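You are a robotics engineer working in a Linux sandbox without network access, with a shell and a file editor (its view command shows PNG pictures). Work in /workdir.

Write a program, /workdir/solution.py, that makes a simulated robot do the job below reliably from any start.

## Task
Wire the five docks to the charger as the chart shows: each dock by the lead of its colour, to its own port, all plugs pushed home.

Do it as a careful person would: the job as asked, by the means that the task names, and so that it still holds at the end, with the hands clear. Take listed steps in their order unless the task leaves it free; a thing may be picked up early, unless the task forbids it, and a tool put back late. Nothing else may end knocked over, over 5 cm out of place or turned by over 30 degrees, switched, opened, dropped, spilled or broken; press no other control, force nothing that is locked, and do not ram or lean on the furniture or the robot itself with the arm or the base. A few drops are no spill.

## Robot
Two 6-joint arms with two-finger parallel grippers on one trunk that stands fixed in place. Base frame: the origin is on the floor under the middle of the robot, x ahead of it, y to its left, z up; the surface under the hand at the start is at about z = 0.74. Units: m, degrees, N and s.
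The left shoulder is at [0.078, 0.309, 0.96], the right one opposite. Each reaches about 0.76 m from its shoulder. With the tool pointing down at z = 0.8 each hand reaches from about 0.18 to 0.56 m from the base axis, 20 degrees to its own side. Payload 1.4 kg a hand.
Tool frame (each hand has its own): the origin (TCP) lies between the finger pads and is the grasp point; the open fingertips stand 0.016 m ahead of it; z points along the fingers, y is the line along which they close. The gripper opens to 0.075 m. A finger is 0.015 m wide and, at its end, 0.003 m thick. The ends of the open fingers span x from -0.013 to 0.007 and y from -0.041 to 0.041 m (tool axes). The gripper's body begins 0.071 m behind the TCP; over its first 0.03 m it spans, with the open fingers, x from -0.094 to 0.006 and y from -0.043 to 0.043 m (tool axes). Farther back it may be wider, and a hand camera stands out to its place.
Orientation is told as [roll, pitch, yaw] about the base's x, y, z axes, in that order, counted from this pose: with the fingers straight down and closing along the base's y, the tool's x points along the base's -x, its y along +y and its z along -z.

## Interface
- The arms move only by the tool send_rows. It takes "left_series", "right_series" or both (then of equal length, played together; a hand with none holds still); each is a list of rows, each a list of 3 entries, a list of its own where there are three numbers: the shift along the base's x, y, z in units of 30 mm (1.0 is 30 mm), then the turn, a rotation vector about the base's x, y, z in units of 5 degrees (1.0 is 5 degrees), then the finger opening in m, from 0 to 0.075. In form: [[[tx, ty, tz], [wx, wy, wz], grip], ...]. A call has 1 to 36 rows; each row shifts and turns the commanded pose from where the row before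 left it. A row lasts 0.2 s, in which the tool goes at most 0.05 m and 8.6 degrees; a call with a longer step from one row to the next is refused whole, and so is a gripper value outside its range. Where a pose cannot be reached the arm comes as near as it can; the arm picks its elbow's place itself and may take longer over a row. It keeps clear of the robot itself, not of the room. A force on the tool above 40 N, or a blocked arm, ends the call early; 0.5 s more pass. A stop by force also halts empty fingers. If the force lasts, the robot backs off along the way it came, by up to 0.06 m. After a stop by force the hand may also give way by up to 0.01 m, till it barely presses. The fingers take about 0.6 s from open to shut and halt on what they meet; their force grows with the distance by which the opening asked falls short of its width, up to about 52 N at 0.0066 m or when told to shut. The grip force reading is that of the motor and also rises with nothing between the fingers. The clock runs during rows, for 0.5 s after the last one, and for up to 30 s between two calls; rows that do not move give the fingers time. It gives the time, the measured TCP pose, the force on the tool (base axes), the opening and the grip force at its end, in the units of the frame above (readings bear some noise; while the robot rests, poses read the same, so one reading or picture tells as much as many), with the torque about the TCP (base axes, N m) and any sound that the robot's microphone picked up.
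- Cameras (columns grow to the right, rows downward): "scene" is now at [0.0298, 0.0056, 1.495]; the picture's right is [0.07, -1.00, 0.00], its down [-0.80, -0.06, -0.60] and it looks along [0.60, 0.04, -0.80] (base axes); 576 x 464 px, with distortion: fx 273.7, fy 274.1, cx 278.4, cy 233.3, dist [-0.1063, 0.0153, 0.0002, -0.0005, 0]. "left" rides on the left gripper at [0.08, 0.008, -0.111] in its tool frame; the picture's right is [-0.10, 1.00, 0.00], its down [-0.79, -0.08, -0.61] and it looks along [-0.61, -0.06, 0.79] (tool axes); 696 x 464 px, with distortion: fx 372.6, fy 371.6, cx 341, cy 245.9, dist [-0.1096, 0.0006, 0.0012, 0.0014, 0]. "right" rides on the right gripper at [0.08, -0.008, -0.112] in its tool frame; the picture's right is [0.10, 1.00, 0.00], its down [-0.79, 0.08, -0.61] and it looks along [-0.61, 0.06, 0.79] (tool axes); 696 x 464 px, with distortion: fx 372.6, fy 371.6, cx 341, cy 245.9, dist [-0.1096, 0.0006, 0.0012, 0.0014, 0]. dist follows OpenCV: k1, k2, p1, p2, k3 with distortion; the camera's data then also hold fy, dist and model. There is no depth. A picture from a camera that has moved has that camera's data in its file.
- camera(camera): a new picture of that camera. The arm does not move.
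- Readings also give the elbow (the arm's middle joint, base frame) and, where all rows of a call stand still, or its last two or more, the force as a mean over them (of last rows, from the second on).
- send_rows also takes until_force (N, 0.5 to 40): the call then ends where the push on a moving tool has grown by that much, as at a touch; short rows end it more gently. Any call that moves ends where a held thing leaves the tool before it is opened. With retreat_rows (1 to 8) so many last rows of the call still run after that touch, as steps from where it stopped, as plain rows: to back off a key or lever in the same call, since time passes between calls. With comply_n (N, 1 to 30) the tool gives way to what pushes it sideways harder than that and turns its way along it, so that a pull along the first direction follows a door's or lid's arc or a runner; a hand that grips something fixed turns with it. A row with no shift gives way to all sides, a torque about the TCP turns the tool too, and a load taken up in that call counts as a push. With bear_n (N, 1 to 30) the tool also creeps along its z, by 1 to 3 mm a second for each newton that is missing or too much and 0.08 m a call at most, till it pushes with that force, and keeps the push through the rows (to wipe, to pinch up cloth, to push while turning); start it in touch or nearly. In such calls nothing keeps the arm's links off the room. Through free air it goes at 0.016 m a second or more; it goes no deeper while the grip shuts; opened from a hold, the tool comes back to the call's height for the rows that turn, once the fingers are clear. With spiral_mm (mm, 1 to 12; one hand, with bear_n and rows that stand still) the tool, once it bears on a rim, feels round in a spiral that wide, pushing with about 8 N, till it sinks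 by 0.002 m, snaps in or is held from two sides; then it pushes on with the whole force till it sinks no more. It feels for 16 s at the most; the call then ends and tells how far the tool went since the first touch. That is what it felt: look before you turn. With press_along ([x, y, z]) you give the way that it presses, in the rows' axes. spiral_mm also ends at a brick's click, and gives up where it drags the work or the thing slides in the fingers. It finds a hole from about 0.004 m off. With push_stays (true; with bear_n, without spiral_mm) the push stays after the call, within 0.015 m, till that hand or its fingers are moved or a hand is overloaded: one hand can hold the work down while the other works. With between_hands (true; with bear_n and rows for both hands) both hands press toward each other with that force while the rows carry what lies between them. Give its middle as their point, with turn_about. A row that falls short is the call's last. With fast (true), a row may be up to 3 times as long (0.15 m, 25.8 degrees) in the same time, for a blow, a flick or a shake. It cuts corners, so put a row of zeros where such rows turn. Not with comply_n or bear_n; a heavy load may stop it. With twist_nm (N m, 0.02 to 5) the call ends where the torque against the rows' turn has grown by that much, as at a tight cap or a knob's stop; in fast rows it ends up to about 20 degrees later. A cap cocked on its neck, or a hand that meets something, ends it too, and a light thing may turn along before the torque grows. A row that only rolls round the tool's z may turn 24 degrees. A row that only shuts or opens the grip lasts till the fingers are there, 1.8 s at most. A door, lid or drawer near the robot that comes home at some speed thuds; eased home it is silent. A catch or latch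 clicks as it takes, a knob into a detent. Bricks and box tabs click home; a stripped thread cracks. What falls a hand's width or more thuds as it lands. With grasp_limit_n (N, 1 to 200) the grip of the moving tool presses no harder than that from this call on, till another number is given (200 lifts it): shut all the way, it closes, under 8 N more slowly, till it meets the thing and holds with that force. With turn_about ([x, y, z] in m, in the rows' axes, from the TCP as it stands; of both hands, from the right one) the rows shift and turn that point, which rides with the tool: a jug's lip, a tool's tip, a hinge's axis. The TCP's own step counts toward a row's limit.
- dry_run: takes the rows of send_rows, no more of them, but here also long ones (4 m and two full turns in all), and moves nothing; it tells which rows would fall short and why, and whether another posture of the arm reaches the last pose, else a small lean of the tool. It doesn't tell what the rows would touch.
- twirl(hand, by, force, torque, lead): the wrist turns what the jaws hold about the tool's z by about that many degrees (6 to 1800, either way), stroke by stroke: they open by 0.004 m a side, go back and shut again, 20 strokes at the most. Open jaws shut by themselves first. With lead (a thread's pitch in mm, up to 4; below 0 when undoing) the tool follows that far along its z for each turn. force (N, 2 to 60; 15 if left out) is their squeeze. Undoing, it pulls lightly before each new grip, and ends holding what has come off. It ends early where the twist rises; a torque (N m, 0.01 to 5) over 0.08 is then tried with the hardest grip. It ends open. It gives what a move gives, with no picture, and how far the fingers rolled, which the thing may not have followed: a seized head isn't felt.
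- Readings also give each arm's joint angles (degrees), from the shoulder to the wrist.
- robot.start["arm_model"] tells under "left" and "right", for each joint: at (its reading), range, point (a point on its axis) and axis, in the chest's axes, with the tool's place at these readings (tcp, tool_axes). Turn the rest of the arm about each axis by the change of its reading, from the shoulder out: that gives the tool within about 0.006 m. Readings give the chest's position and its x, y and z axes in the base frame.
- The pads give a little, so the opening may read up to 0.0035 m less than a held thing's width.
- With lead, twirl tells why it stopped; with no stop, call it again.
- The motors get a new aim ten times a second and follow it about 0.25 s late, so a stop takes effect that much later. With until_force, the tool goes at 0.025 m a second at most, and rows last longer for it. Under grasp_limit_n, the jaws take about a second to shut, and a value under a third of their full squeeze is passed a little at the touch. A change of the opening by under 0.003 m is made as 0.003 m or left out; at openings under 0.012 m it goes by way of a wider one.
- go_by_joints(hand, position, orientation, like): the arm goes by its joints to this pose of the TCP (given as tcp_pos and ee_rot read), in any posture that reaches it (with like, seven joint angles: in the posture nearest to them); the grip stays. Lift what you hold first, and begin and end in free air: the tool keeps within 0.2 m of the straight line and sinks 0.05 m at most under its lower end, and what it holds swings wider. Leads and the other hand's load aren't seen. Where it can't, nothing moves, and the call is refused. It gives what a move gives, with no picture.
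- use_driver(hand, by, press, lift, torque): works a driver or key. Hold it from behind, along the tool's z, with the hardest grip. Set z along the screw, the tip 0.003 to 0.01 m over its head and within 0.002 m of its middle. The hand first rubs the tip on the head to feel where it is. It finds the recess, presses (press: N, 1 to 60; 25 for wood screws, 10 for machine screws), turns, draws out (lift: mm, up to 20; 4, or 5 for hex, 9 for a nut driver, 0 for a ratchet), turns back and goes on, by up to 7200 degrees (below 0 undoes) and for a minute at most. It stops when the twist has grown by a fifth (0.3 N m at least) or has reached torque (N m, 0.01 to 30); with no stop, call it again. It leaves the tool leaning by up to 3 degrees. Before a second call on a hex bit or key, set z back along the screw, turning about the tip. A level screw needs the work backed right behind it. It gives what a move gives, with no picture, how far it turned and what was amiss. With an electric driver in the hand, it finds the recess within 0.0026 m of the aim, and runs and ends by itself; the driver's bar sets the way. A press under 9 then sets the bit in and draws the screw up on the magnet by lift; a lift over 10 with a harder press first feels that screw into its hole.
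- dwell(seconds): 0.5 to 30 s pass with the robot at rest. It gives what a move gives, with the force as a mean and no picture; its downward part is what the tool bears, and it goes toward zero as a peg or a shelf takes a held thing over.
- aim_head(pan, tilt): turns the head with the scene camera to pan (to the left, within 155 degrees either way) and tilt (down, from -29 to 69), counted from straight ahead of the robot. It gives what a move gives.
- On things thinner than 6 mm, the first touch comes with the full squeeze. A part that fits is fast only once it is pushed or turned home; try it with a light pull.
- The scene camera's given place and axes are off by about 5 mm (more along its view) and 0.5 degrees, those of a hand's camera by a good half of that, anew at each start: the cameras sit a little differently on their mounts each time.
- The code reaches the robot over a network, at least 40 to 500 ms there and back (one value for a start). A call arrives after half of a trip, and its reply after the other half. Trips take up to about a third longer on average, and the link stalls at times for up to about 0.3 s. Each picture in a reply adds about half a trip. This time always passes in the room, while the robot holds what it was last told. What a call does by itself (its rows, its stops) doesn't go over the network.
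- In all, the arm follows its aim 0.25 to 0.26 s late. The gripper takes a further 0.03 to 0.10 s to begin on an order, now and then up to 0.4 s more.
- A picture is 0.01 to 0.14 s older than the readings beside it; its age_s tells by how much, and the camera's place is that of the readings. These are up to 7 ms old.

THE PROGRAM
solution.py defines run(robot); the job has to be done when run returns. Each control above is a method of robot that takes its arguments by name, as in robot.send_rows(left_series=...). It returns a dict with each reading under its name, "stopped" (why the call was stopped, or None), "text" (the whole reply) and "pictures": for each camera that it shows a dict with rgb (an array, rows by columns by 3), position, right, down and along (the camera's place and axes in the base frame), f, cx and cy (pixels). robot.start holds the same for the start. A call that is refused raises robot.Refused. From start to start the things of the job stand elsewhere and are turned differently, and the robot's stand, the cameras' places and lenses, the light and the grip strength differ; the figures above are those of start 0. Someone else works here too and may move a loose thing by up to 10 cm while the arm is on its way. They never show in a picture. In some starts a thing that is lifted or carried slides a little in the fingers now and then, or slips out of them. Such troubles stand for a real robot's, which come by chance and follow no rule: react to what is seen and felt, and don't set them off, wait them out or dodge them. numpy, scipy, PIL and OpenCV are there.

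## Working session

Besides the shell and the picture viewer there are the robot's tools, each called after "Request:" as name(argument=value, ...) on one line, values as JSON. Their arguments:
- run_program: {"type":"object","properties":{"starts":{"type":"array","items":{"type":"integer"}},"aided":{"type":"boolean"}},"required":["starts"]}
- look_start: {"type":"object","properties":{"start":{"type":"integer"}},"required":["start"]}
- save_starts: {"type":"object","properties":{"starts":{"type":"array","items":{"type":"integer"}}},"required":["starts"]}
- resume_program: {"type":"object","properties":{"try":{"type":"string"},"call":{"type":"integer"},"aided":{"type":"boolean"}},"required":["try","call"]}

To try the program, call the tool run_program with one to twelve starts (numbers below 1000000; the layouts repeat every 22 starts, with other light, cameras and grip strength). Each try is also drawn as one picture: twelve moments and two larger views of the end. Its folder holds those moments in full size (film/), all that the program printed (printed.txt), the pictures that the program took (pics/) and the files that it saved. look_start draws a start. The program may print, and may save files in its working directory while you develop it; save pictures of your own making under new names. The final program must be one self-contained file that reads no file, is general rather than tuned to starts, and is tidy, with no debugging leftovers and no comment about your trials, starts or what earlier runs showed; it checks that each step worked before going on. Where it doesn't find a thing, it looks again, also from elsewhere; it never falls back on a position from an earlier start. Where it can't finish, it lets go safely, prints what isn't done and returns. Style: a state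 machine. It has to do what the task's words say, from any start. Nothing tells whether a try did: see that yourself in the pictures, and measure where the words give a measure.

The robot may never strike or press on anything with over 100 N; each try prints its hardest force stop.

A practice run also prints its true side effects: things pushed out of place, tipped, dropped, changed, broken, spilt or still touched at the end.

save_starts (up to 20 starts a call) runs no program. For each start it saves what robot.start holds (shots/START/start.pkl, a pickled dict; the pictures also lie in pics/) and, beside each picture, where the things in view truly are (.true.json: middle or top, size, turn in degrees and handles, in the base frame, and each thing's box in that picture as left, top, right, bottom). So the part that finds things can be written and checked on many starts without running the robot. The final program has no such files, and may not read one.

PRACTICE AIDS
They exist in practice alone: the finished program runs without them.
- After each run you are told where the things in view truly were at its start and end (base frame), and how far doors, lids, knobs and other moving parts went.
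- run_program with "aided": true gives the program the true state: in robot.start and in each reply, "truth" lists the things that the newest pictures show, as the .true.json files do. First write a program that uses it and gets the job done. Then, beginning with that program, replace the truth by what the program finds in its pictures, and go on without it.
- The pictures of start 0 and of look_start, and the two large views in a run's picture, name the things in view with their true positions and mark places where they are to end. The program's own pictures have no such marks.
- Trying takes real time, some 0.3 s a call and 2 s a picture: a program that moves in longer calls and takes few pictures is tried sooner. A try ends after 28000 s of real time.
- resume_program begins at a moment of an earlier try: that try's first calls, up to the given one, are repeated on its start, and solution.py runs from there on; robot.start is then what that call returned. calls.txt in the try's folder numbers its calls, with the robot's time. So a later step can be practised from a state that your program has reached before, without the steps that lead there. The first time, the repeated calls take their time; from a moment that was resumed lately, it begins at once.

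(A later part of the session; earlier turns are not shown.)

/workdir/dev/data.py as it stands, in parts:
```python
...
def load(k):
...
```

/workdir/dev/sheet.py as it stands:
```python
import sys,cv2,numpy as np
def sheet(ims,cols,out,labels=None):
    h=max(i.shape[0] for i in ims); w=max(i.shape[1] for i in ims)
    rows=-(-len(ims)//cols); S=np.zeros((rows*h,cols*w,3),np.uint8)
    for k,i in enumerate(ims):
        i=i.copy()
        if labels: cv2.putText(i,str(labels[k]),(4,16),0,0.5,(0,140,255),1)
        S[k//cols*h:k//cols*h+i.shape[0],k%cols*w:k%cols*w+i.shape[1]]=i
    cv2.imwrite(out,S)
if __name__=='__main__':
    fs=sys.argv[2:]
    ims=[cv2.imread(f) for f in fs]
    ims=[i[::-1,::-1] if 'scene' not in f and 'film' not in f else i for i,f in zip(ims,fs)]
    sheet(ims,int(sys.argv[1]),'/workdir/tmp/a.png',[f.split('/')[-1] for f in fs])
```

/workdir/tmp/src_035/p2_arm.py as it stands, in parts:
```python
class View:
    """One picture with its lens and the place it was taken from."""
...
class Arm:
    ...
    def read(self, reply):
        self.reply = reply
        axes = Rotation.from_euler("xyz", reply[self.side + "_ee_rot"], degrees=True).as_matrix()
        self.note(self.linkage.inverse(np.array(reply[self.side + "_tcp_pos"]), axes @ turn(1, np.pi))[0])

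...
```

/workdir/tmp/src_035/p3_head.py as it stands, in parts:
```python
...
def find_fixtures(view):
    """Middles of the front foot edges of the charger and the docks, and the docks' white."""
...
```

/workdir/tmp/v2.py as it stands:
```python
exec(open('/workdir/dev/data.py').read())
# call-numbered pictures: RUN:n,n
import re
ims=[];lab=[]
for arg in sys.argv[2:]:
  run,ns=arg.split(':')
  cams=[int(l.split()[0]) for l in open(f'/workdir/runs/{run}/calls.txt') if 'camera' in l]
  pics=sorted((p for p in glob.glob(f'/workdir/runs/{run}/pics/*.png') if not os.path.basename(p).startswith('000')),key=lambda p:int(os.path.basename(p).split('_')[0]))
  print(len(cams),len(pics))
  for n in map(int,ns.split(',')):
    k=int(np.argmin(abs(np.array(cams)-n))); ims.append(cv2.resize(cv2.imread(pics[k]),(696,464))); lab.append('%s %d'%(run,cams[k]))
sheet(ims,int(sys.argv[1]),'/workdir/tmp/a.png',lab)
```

View /workdir/tmp/a.png

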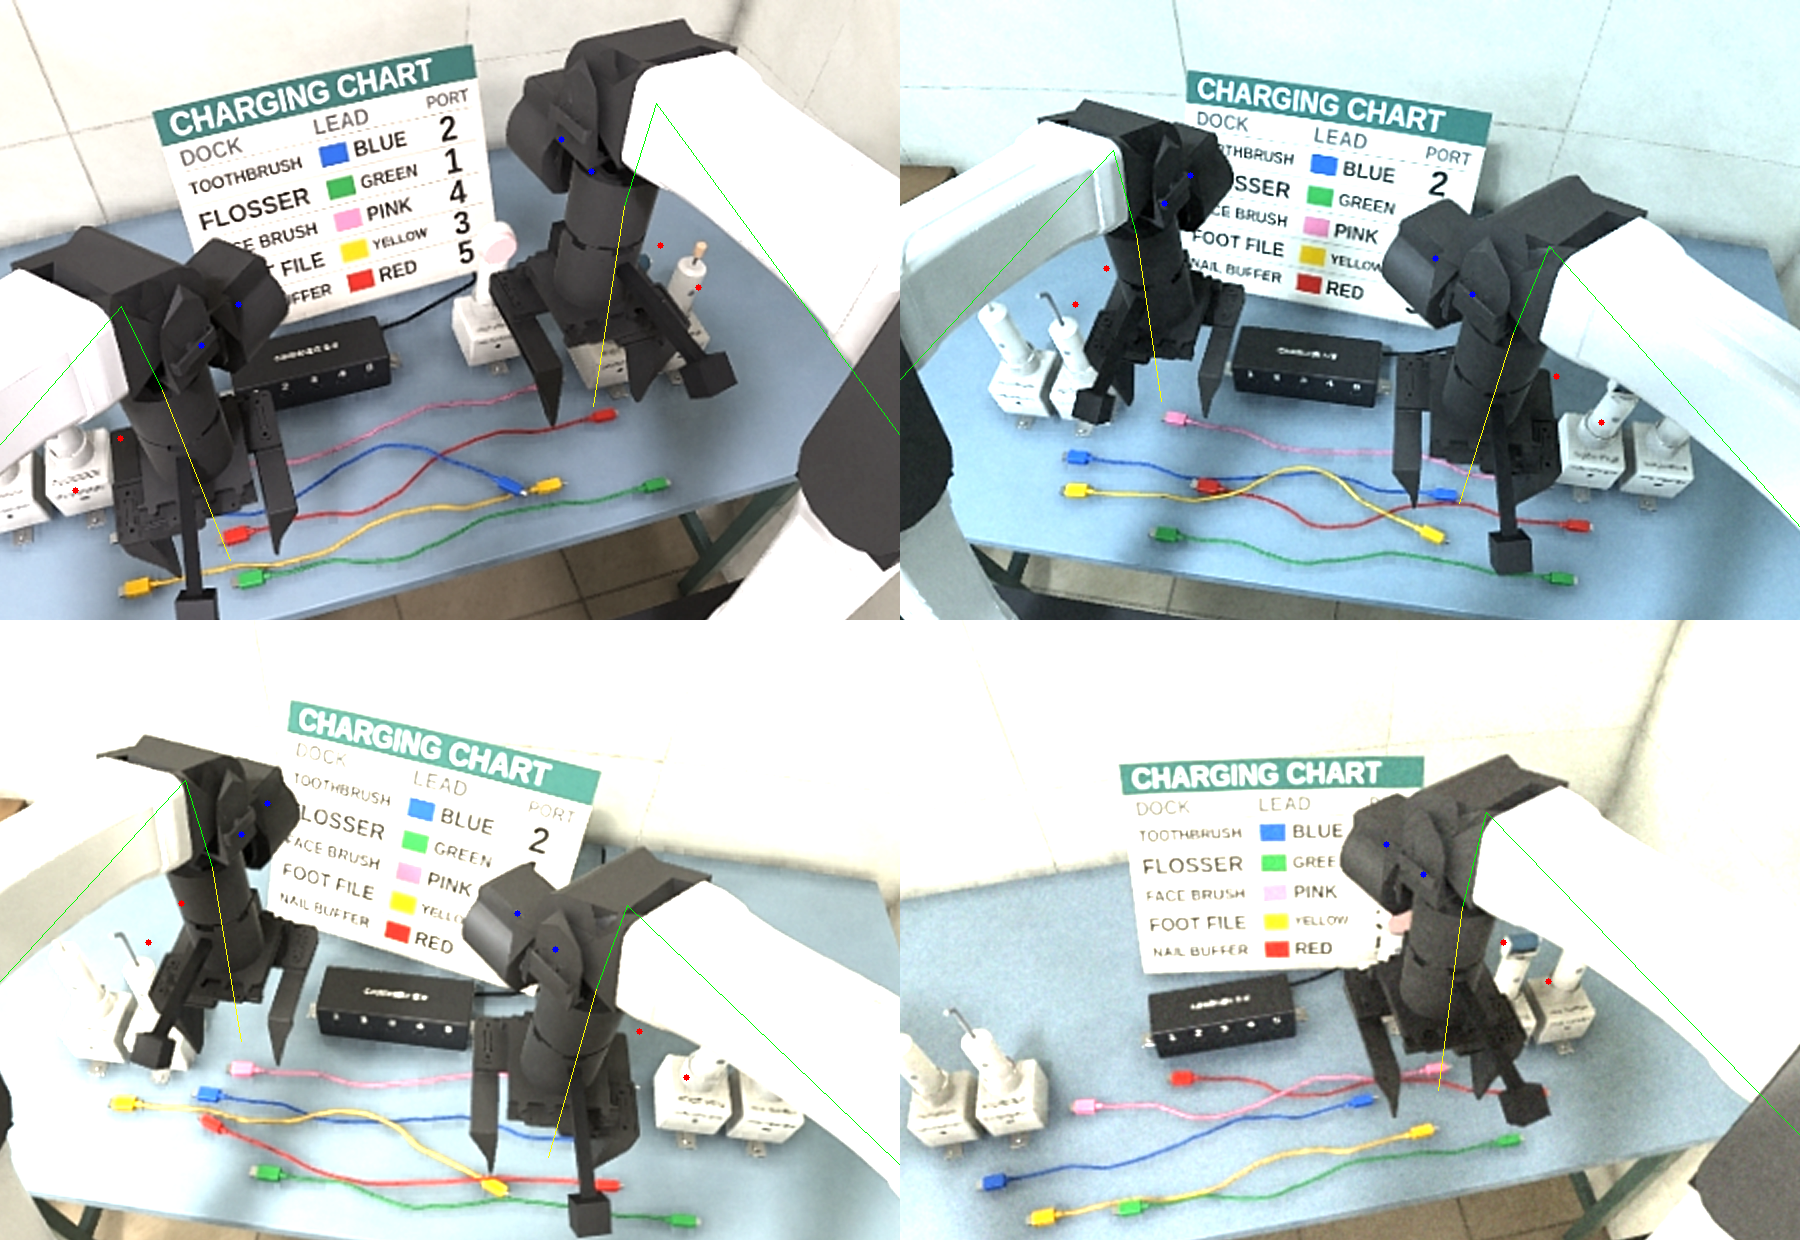

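```bash
cd /workdir && python3 tmp/v2.py 3 036_start16:4,6,9,11,14,16,20,22,42 ; cp tmp/a.png tmp/b.png; ls runs/036_start19/pics | grep png | head -40 | tr '\n' ' '; head -20 runs/036_start19/say.txt
```

```text
757 757
000_left.png 000_right.png 000_scene.png 005_scene.png 007_left.png 010_left.png 012_left.png 015_left.png 017_left.png 020_left.png 022_left.png 025_left.png 028_left.png 030_left.png 033_left.png 035_left.png 039_right.png 042_right.png 044_right.png 047_right.png 049_right.png 052_right.png 054_right.png 057_right.png 060_right.png 062_right.png 065_right.png 067_right.png 070_right.png 072_right.png 075_right.png 077_right.png 080_scene.png 082_scene.png 084_scene.png 086_scene.png 088_scene.png 090_scene.png 092_left.png 094_left.png -- find_layout #0 t=0 
-- measure_sockets #4 t=8 
socket err 2.7 [6, 7, 8, 7, 6, 6, 7, 8, 8, 6]
-- read_chart #62 t=137 
!! SETBACK the chart cannot be read
-- recover #71 t=147 
-- find_layout #71 t=147 
-- measure_sockets #73 t=150 
socket err 2.6 [6, 7, 8, 7, 6, 6, 8, 8, 7, 6]
-- read_chart #131 t=278 
!! SETBACK the chart cannot be read
-- recover #141 t=290 
-- find_layout #141 t=290 
-- measure_sockets #143 t=292 
socket err 2.3 [6, 7, 8, 7, 6, 6, 7, 8, 8, 6]
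-- read_chart #201 t=419 
!! SETBACK the chart cannot be read
-- recover #211 t=431 
-- find_layout #211 t=431 
-- measure_sockets #213 t=434 
```

View /workdir/tmp/b.png

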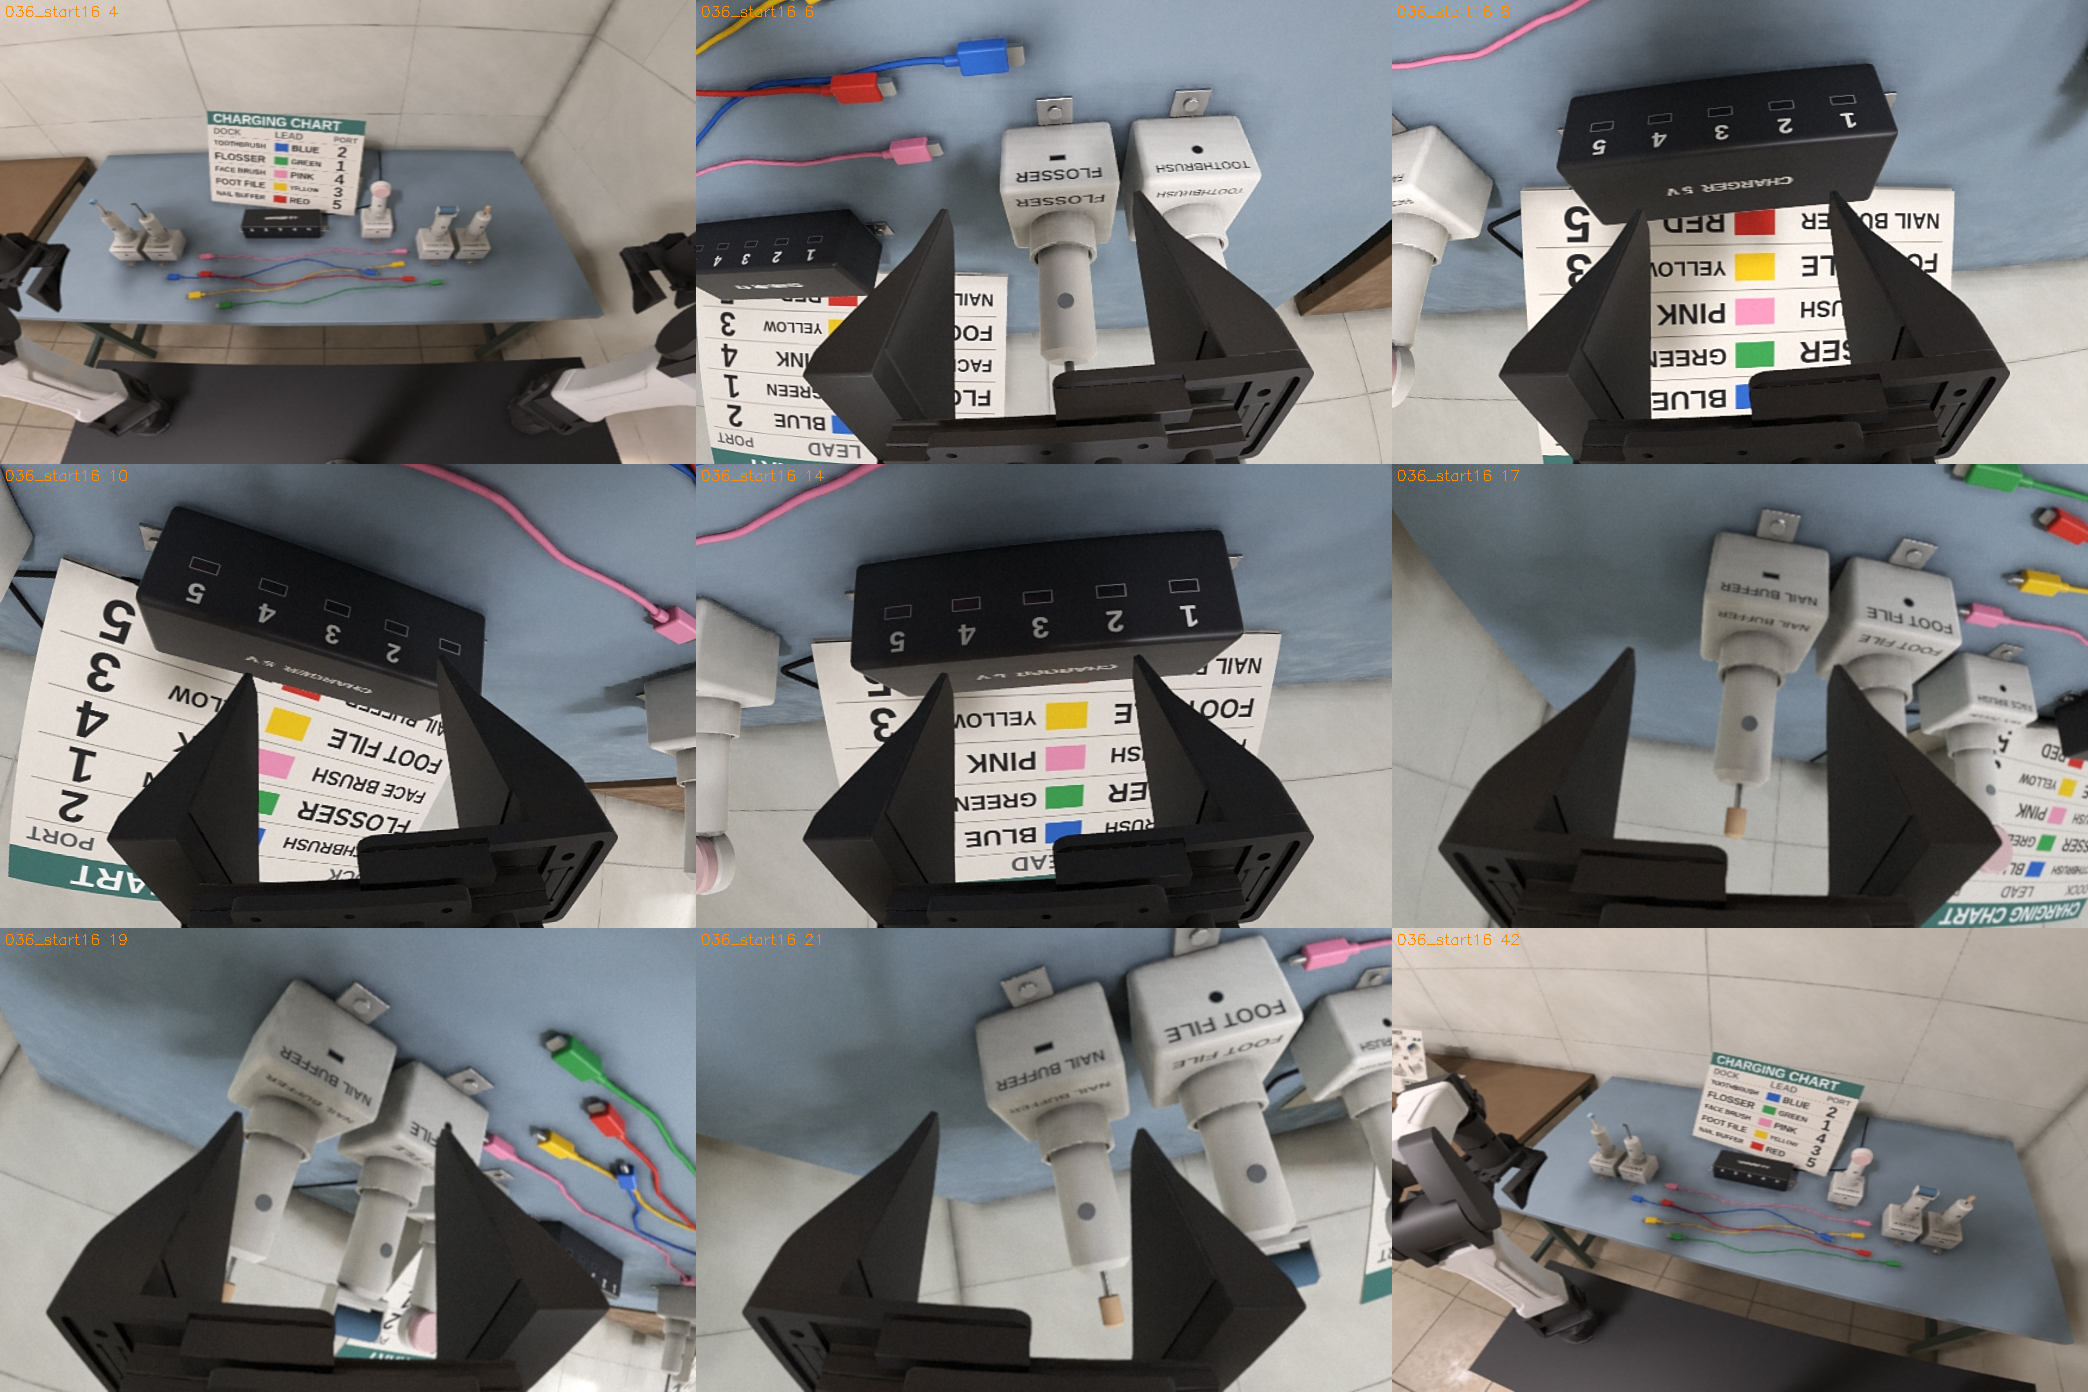

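```bash
cd /workdir && cat > tmp/w9.py <<'E'
exec(open('/workdir/dev/data.py').read())
import json
def pic(f):
    d=json.load(open(f[:-4]+'.json')); d['rgb']=cv2.imread(f)[...,::-1].copy(); return View(d)
if __name__=='__main__':
  for run in sys.argv[1:]:
    fs=sorted(glob.glob(f'/workdir/runs/{run}/pics/*_scene.png'),key=lambda p:int(os.path.basename(p).split('_')[0]))[1:7]
    for f in fs:
        try: c,d,w=find_fixtures(pic(f)); print(f[-22:],c[:2].round(3),d[:,:2].round(3).tolist(),w)
        except Setback as e: print(f[-22:],e)
E
cat runs/036_start16/pics/005_scene.json | head -c 600; echo; python3 tmp/w9.py 036_start16 036_start19
```

```text
{"position": [0.0291, 0.0, 1.4939], "right": [0.0005, -1.0, 0.0], "down": [-0.8099, -0.0004, -0.5866], "along": [0.5866, 0.0003, -0.8099], "f": 290.5, "cx": 278.4, "cy": 233.3, "fy": 291.0, "dist": [-0.1063, 0.0153, 0.0002, -0.0005, 0], "model": "radial", "age_s": 0.052}
t16/pics/005_scene.png [0.558 0.146] [[0.472, 0.528], [0.474, 0.44], [0.56, -0.104], [0.482, -0.246], [0.48, -0.338]] [0.0397 0.0489]
t16/pics/053_scene.png [0.56 0.14] [[0.474, 0.526], [0.476, 0.438], [0.562, -0.108], [0.484, -0.25], [0.482, -0.342]] [0.0393 0.0526]
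t16/pics/067_scene.png [0.554 0.148] [[0.472, 0.532], [0.472, 0.442], [0.558, -0.1], [0.478, -0.242], [0.478, -0.334]] [0.0378 0.05  ]
t16/pics/113_scene.png [0.556 0.142] [[0.472, 0.526], [0.474, 0.438], [0.56, -0.106], [0.482, -0.25], [0.48, -0.34]] [0.0393 0.0534]
t16/pics/156_scene.png [0.558 0.146] [[0.472, 0.53], [0.474, 0.442], [0.558, -0.102], [0.48, -0.244], [0.48, -0.334]] [0.038 0.051]
t16/pics/198_scene.png [0.558 0.146] [[0.472, 0.53], [0.474, 0.44], [0.56, -0.104], [0.482, -0.246], [0.48, -0.338]] [0.0388 0.0516]
t19/pics/005_scene.png [ 0.572 -0.006] [[0.49, 0.378], [0.492, 0.29], [0.566, -0.252], [0.49, -0.392], [0.494, -0.482]] [0.0828 0.1682]
t19/pics/080_scene.png [ 0.572 -0.006] [[0.49, 0.378], [0.492, 0.29], [0.568, -0.252], [0.49, -0.392], [0.494, -0.482]] [0.0828 0.1662]
t19/pics/082_scene.png [ 0.574 -0.004] [[0.494, 0.384], [0.494, 0.294], [0.566, -0.252], [0.492, -0.388], [0.494, -0.48]] [0.0807 0.1599]
t19/pics/084_scene.png [ 0.572 -0.01 ] [[0.49, 0.374], [0.492, 0.286], [0.568, -0.258], [0.49, -0.394], [0.492, -0.486]] [0.0828 0.1647]
t19/pics/086_scene.png [ 0.574 -0.006] [[0.494, 0.382], [0.494, 0.294], [0.568, -0.252], [0.492, -0.39], [0.494, -0.482]] [0.081  0.1651]
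t19/pics/088_scene.png [ 0.572 -0.008] [[0.49, 0.378], [0.492, 0.29], [0.566, -0.254], [0.49, -0.392], [0.492, -0.484]] [0.0814 0.1639]
```

```bash
cd /workdir; wc -l src/*; cat build.sh; cat src/p1_core.py src/p2_arm.py
```

```text
  156 src/p1_core.py
  251 src/p2_arm.py
  187 src/p3_head.py
  194 src/p4_hand.py
  286 src/p5_plug.py
  187 src/p6_plan.py
  691 src/p7_job.py
 1952 total
#!/bin/bash
cd /workdir
if [ "$1" = final ]; then cat src/p*.py > solution.py; else cat src/p*.py dev/dbg.py dev/hooks.py $1 > solution.py; fi
python3 -m py_compile solution.py
import itertools

import cv2
import numpy as np
from scipy import ndimage
from scipy.optimize import least_squares, lsq_linear
from scipy.spatial.transform import Rotation

# ----------------------------------------------------------------------------
# Geometry. Lengths in metres, angles in radians, z up, x into the sockets.
# ----------------------------------------------------------------------------

DEG = np.pi / 180
EX, EY, EZ = np.eye(3)
TABLE = 0.74
SIDES = ("left", "right")


class Setback(Exception):
    """A step did not work; the state machine decides what to try next."""


def turn(axis, angle):
    """Rotation matrices about the x, y or z axis (0, 1, 2)."""
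    angle = np.asarray(angle, float)
    i, j = (axis + 1) % 3, (axis + 2) % 3
    m = np.zeros(angle.shape + (3, 3))
    m[..., axis, axis] = 1
    m[..., i, i] = m[..., j, j] = np.cos(angle)
    m[..., j, i] = np.sin(angle)
    m[..., i, j] = -m[..., j, i]
    return m


def tool_axes(yaw, pitch, roll=0.0):
    """Tool axes with the fingers pitched forward from straight down."""
    return turn(2, yaw) @ turn(0, roll) @ turn(1, np.pi - np.asarray(pitch))


def spin(vector):
    return Rotation.from_rotvec(vector).as_matrix()


def spin_between(new, old):
    return Rotation.from_matrix(new @ np.swapaxes(old, -1, -2)).as_rotvec()


def apply(axes, vector):
    return (axes @ np.asarray(vector, float)[..., None])[..., 0]


def wrap(angle):
    return (angle + np.pi) % (2 * np.pi) - np.pi


def length(vector):
    return np.linalg.norm(vector, axis=-1)


def bearing(vector):
    return np.arctan2(vector[..., 1], vector[..., 0])


class Linkage:
    """Kinematics of one arm: a base turn, three parallel joints and a wrist."""

    def __init__(self, model, chest):
        used = [0, 1, 3, 4, 5, 6]
        points = np.array(model["point"])[used] + chest
        tcp = np.array(model["tcp"]) + chest
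        self.start = tcp, Rotation.from_matrix(np.transpose(model["tool_axes"])).as_matrix()
        fingers = self.start[1][:, 2]
        wrist = points[5] + fingers * ((points[4] - points[5]) @ fingers)
        self.base = np.r_[points[0, :2], points[1, 2]]
        chain = np.vstack([points[1:4], wrist]) - self.base
        self.shoulder = length(chain[0])
        self.links = length(np.diff(chain, axis=0))
        self.tool = (tcp - wrist) @ self.start[1]
        self.limits = np.tile([-np.pi, np.pi], (6, 1))
        q = self.inverse(*self.start)[0]
        sense = np.sign((self.forward(q)[3] * np.array(model["axis"])[used]).sum(1))
        room = (np.array(model["range"]) - np.array(model["at"])[:, None])[used] * DEG
        self.limits = np.sort(q[:, None] + sense[:, None] * room, 1)

    def forward(self, q):
        """TCP, tool axes, and the joints' points and axes."""
        slopes = np.cumsum(q[..., 1:4], -1)
        yaw = turn(2, q[..., 0])
        out, across = yaw[..., 0], yaw[..., 1]
        points = [self.base + 0 * out, self.base + self.shoulder * out]
        for k, link in enumerate(self.links):
            slope = slopes[..., k, None]
            points.append(points[-1] + link * (np.sin(slope) * out + np.cos(slope) * EZ))
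        wrist = yaw @ turn(1, slopes[..., 2])
        axes = wrist @ turn(0, q[..., 4] - np.pi / 2) @ turn(2, q[..., 5])
        hinges = [EZ + 0 * out, across, across, across, wrist[..., 0], axes[..., 2]]
        return (points[-1] + axes @ self.tool, axes,
                np.stack(points + points[-1:], -2), np.stack(hinges, -2))

    def inverse(self, tcp, axes):
        """Joint angles and their margin to the limits (below zero: out of reach)."""
        wrist = tcp - axes @ self.tool - self.base
        q1 = bearing(wrist)
        m = turn(2, -q1) @ axes
        slope = np.arctan2(m[..., 0, 2], m[..., 2, 2]) % (2 * np.pi)
        upper, fore, hand = self.links
        r = length(wrist[..., :2]) - self.shoulder - hand * np.sin(slope)
        z = wrist[..., 2] - hand * np.cos(slope)
        cosine = (r * r + z * z - upper ** 2 - fore ** 2) / (2 * upper * fore)
        q3 = np.arccos(np.clip(cosine, -1, 1))
        q2 = np.arctan2(r, z) - np.arctan2(fore * np.sin(q3), upper + fore * np.cos(q3))
        q5 = np.pi / 2 - np.arcsin(np.clip(m[..., 1, 2], -1, 1))
        q6 = np.arctan2(m[..., 1, 0], m[..., 1, 1])
        q = np.stack(np.broadcast_arrays(q1, q2, q3, slope - q2 - q3, q5, q6), -1)
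        margin = np.minimum(q - self.limits[:, 0], self.limits[:, 1] - q).min(-1)
        return q, np.minimum(margin, q3 - 15 * DEG)

    def weight_torque(self, q):
        """Rough torque of the arm's own weight at each joint."""
        _, axes, points, hinges = self.forward(q)
        centres = np.concatenate([(points[..., 1:4, :] + points[..., 2:5, :]) / 2,
                                  points[..., 5:, :] + axes[..., None, :, 2] * 0.035,
                                  points[..., 5:, :] + axes[..., None, :, 2] * 0.095], -2)
        weights = -9.81 * np.array([1.5, 1.0, 0.45, 0.4, 0.7]) * np.triu(np.ones((6, 5)), -1)
        levers = weights @ centres - weights.sum(1)[:, None] * points
        return (np.cross(levers, EZ) * hinges).sum(-1)


class Friction:
    """Learns how far each soft joint trails its command, by direction and load."""

    PRIOR = DEG * np.array([[0, 0, .35, 0], [.3, -.05, .3, .105], [-.1, 0, .25, .11],
                            [.3, -.5, .45, .35], [0, -.7, .6, .35], [0, 0, .55, 0]])
    DOUBT = DEG * np.array([[.08, 0, .08, 0], [.3, .04, .15, .02], [.3, .05, .15, .02],
                            [.5, .5, .15, .15], [.15, .5, .12, .15], [.1, 0, .12, 0]])

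    def __init__(self):
        self.terms = self.PRIOR.copy()
        self.doubt = np.array([np.diag(d ** 2) for d in self.DOUBT])

    @staticmethod
    def features(load, way):
        return np.stack(np.broadcast_arrays(1.0, load, way, way * abs(load)), -1)

    def lag(self, load, way):
        return (self.features(load, way) * self.terms).sum(-1)

    def learn(self, load, way, lag, travel):
        drift = (0.03 * DEG) ** 2 * (1 + min(travel / (3 * DEG), 12))
        for j in np.nonzero(way)[0]:
            f = self.features(load[j], way[j])
            self.doubt[j] += np.diag([drift, 0, drift / 3, 0])
            spread = self.doubt[j] @ f
            gain = spread / (f @ spread + (0.1 * DEG) ** 2)
            self.terms[j] += gain * np.clip(lag[j] - f @ self.terms[j], -0.8 * DEG, 0.8 * DEG)
            self.doubt[j] -= np.outer(gain, spread)


class View:
    """One picture with its lens and the place it was taken from."""

    def __init__(self, picture):
        self.rgb = np.asarray(picture["rgb"])
        self.lens = np.array([[picture["f"], 0, picture["cx"]],
                              [0, picture.get("fy", picture["f"]), picture["cy"]], [0, 0, 1.0]])
        self.dist = np.array(picture.get("dist", np.zeros(5)), float)
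        axes = np.transpose([picture["right"], picture["down"], picture["along"]])
        self.told = np.array(picture["position"], float), Rotation.from_matrix(axes).as_matrix()
        self.origin, self.axes = self.told

    def pixels(self, local):
        """Pixels of points in camera axes; points well out of view land far outside."""
        depth = np.maximum(local[..., 2], 1e-4)
        x, y = local[..., 0] / depth, local[..., 1] / depth
        r = np.minimum(x * x + y * y, 2.5)
        k1, k2, p1, p2, k3 = self.dist
        gain = 1 + r * (k1 + r * (k2 + r * k3))
        x0, y0 = np.clip(x, -2, 2), np.clip(y, -2, 2)
        bent = np.stack([x * gain + 2 * p1 * x0 * y0 + p2 * (r + 2 * x0 * x0),
                         y * gain + 2 * p2 * x0 * y0 + p1 * (r + 2 * y0 * y0)], -1)
        return bent * np.diag(self.lens)[:2] + self.lens[:2, 2]

    def project(self, points):
        return self.pixels((points - self.origin) @ self.axes)

    def sees(self, points, border=0):
        uv = self.project(points)
        return ((uv >= border) & (uv <= np.array(self.rgb.shape[1::-1]) - 1 - border)).all(-1)

    def rays(self, uv):
        uv = np.asarray(uv, float)
        flat = cv2.undistortPointsIter(uv.reshape(-1, 1, 2), self.lens, self.dist, None, None,
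                                       (cv2.TERM_CRITERIA_COUNT, 25, 0)).reshape(uv.shape)
        return np.concatenate([flat, np.ones(uv.shape[:-1] + (1,))], -1) @ self.axes.T

    def on_plane(self, uv, axis, value):
        rays = self.rays(uv)
        return self.origin + rays * ((value - self.origin[axis]) / rays[..., axis])[..., None]

    def sample(self, image, points, smooth=cv2.INTER_LINEAR):
        """The image at a grid of points in space; zero where they are out of view."""
        uv = np.clip(self.project(points), -1e4, 1e4).astype(np.float32)
        return cv2.remap(image, uv[..., 0], uv[..., 1], smooth)


# ----------------------------------------------------------------------------
# One arm: where its hand truly is, and how to move it in spite of soft joints.
# ----------------------------------------------------------------------------

OPEN = 0.075
OFFSET, SHIFT, MOUNT_TURN, MOUNT_SHIFT, PLAY, SAG = (
    slice(0, 6), slice(6, 9), slice(9, 12), slice(12, 15), slice(15, 21), slice(21, 27))
MODEL_PRIOR = np.r_[np.zeros(15), DEG * np.array([.22, .06, .03, 0, .1, 0]),
                    0, .0015, .002, .006, .002, 0]
MODEL_DOUBT = np.r_[DEG * np.array([1, 1.5, 1.5, 4, 4, 4]), [.03] * 3, [.5 * DEG] * 3, [.003] * 3,
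                    DEG * np.array([.08, .05, .04, .04, .08, .04]),
                    1e-5, .0007, .001, .002, .002, 1e-5]
SOFTNESS = np.array([.0135, .014, .015, .107, .105, .1])    # radians per newton metre
PLAY_WIDTH = 0.2 * DEG


class Arm:
    def __init__(self, robot, side):
        self.robot, self.side = robot, side
        chest = np.array([0, 0, round(robot.start["chest position"][2], 3)])
        self.linkage = Linkage(robot.start["arm_model"][side], chest)
        self.friction = Friction()
        self.model = MODEL_PRIOR.copy()
        tcp, axes = self.linkage.start
        origin, camera = View(robot.start["pictures"][side]).told
        self.mount = (origin - tcp) @ axes, axes.T @ camera
        self.q = self.command = self.linkage.inverse(tcp, axes)[0]
        self.slack = np.zeros(6)
        self.grip = OPEN
        self.reply = robot.start
        self.heard = []
        self.adrift = False

    # -- the calibrated model

    def true_pose(self, q, slack, model=None, load=None):
        model = self.model if model is None else model
        load = self.linkage.weight_torque(q) if load is None else load
        tcp, axes, _, _ = self.linkage.forward(
            q + model[OFFSET] - model[PLAY] * slack + model[SAG] * load)
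        return tcp + model[SHIFT], axes

    def camera_in_tool(self, model=None):
        model = self.model if model is None else model
        return self.mount[0] + model[MOUNT_SHIFT], spin(model[MOUNT_TURN]) @ self.mount[1]

    def camera_pose(self, tcp, axes, model=None):
        origin, camera = self.camera_in_tool(model)
        return tcp + axes @ origin, axes @ camera

    def joints_for(self, tcp, axes):
        """Motor angles (play left aside) for a true pose, and their margin."""
        q, margin = self.linkage.inverse(tcp - self.model[SHIFT], axes)
        motors = q - self.model[OFFSET] - self.model[SAG] * self.linkage.weight_torque(q)
        limits = self.linkage.limits
        return motors, np.minimum(margin, np.minimum(motors - limits[:, 0], limits[:, 1] - motors).min(-1))

    @property
    def pose(self):
        return self.true_pose(self.q, self.slack)

    @property
    def width(self):
        return self.reply[self.side + "_width"]

    def look(self):
        view = View(self.robot.camera(camera=self.side)["pictures"][self.side])
        axes = view.told[1] @ self.mount[1].T
        self.note(self.linkage.inverse(view.told[0] - axes @ self.mount[0], axes)[0])
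        view.arm, view.q, view.slack, view.width = self, self.q, self.slack, self.width
        return self.place(view)

    def place(self, view):
        view.tool = self.true_pose(view.q, view.slack)
        view.origin, view.axes = self.camera_pose(*view.tool)
        return view

    # -- moving

    def note(self, q):
        self.slack = np.clip(self.slack + (q - self.q) / PLAY_WIDTH, -1, 1)
        self.q = q

    def read(self, reply):
        self.reply = reply
        axes = Rotation.from_euler("xyz", reply[self.side + "_ee_rot"], degrees=True).as_matrix()
        self.note(self.linkage.inverse(np.array(reply[self.side + "_tcp_pos"]), axes @ turn(1, np.pi))[0])

    def send(self, commands, hold):
        """Plays joint commands as rows; returns why the robot stopped, or None."""
        commands = np.vstack([self.command, commands])
        tcp, axes, _, _ = self.linkage.forward(commands)
        rows = []
        for k in range(1, len(commands)):
            shift, twist = tcp[k] - tcp[k - 1], spin_between(axes[k], axes[k - 1]) / DEG
            n = int(max(length(shift) / 0.049, length(twist) / 8.5)) + 1
            rows += [[(shift / 0.03 / n).tolist(), (twist / 5 / n).tolist(), self.grip]] * n
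        rows += [[[0, 0, 0], [0, 0, 0], self.grip]] * hold
        self.command = commands[-1]
        for part in np.array_split(np.arange(len(rows)), (len(rows) + 35) // 36):
            reply = self.robot.send_rows(**{self.side + "_series": [rows[k] for k in part]})
            self.adrift |= bool(reply["stopped"]) or "out of reach" in reply["text"]
            if reply.get("heard"):
                self.heard.append(str(reply["heard"]))
            if reply["stopped"]:
                break
        return reply

    def follow(self, tcp, axes, force=None, hold=2, free=True):
        """Follows true poses, one a row, leading each joint by its friction.

        force: one push per row (newtons, base axes) and the point where it acts.
        """
        links, margin = self.joints_for(tcp, axes)
        if margin.min() < 0.5 * DEG:
            raise Setback("a pose is out of reach")
        loads = self.linkage.weight_torque(links)
        play = self.model[PLAY]
        start = self.q
        target, link = self.q.copy(), self.q - play * self.slack
        middle = self.friction.lag(loads[0], 0)
        lead = np.clip((self.command - self.q - middle) / (self.friction.lag(loads[0], 1) - middle), -.6, .6)
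        way, turned, commands = np.zeros(6), self.q.copy(), []
        for wanted, load in zip(links, loads):
            moves = abs(wanted - link) > np.where(np.sign(wanted - link) == way, 0, 0.08 * DEG)
            new_way = np.where(moves, np.sign(wanted - link), way)
            turned = np.where(new_way != way, target, turned)
            link = np.where(moves, wanted, link)
            target = np.where(moves, wanted + play * new_way, target)
            way = new_way
            commands.append(target + self.friction.lag(load, np.where(way != 0, way, lead * 0.5)))
        commands = np.array(commands)
        if force is not None:
            pushes, point = force
            _, _, points, hinges = self.linkage.forward(links)
            levers = np.cross(hinges, point - self.model[SHIFT] - points)
            commands += apply(levers, pushes) * SOFTNESS
        reply = self.send(commands, hold)
        self.note(turned)
        self.read(reply)
        if reply["stopped"]:
            self.command = self.q.copy()
        elif free and force is None and hold >= 2 and not self.adrift:
            settled = (self.q - turned) * way > 0.7 * DEG
            self.friction.learn(loads[-1], way * settled, self.command - self.q, length(self.q - start))
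        return reply["stopped"]

    def settle(self):
        """In free air after a stop: makes the robot's command known again."""
        if self.adrift:
            reply, q = self.reply, self.q
            self.read(self.robot.go_by_joints(
                hand=self.side, position=list(reply[self.side + "_tcp_pos"]),
                orientation=list(reply[self.side + "_ee_rot"]), like=list(reply[self.side + "_joint angles"])))
            self.command, self.adrift = q, False

    @staticmethod
    def sweep(poses, step, twist, ease=True):
        """Rows through a list of poses, slowing down at the end."""
        legs = [(a, b[0] - a[0], spin_between(b[1], a[1])) for a, b in zip(poses, poses[1:])]
        spans = np.array([max(length(d) / step, length(w) / twist, 1e-6) for _, d, w in legs])
        total = spans.sum()
        tail = [gap for gap in (0.85, 0.3, 0.08) if gap < total * 0.8] if ease else []
        run = total - (tail[0] if tail else 0)
        marks = np.r_[np.linspace(0, run, int(np.ceil(run)) + 1)[1:], total - np.array(tail[1:] + [0] * bool(tail))]
        tcp, axes = [], []
        for mark in marks:
            k = min(np.searchsorted(np.cumsum(spans), mark - 1e-9), len(legs) - 1)
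            (p, a), d, w = legs[k]
            part = (mark - spans[:k].sum()) / spans[k]
            tcp.append(p + d * part)
            axes.append(spin(w * part) @ a)
        return np.array(tcp), np.array(axes)

    def move(self, *poses, step=0.03, twist=6.5 * DEG, hold=2, free=True):
        self.travel(*self.sweep([self.pose, *poses], step, twist), hold=hold, free=free)

    def travel(self, tcp, axes, **options):
        stop = self.follow(tcp, axes, **options)
        if stop:
            raise Setback(f"the {self.side} arm stopped: {stop}")

    def rise(self, height):
        """Lifts the hand from wherever it is, as straight as the joints' limits allow."""
        q, commands = self.q, []
        for _ in range(4):
            tcp, _, points, hinges = self.linkage.forward(q)
            rates = np.hstack([np.cross(hinges, tcp - points), 0.05 * hinges]).T
            room = (self.linkage.limits - q[:, None]) * 0.5 + [0.2 * DEG, -0.2 * DEG]
            q = q + lsq_linear(rates, np.r_[EZ * height / 4, 0, 0, 0], room.clip(-8 * DEG, 8 * DEG).T).x
            commands.append(q + self.friction.lag(self.linkage.weight_torque(q), np.sign(q - self.q)))
        reply = self.send(np.array(commands), 2)
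        self.read(reply)
        if reply["stopped"]:
            self.command = self.q.copy()

    def set_grip(self, opening, rows=3):
        self.grip = float(np.clip(opening, 0, OPEN))
        reply = self.send(np.empty((0, 6)), rows)
        self.read(reply)
        if reply["stopped"]:
            self.command = self.q.copy()
```

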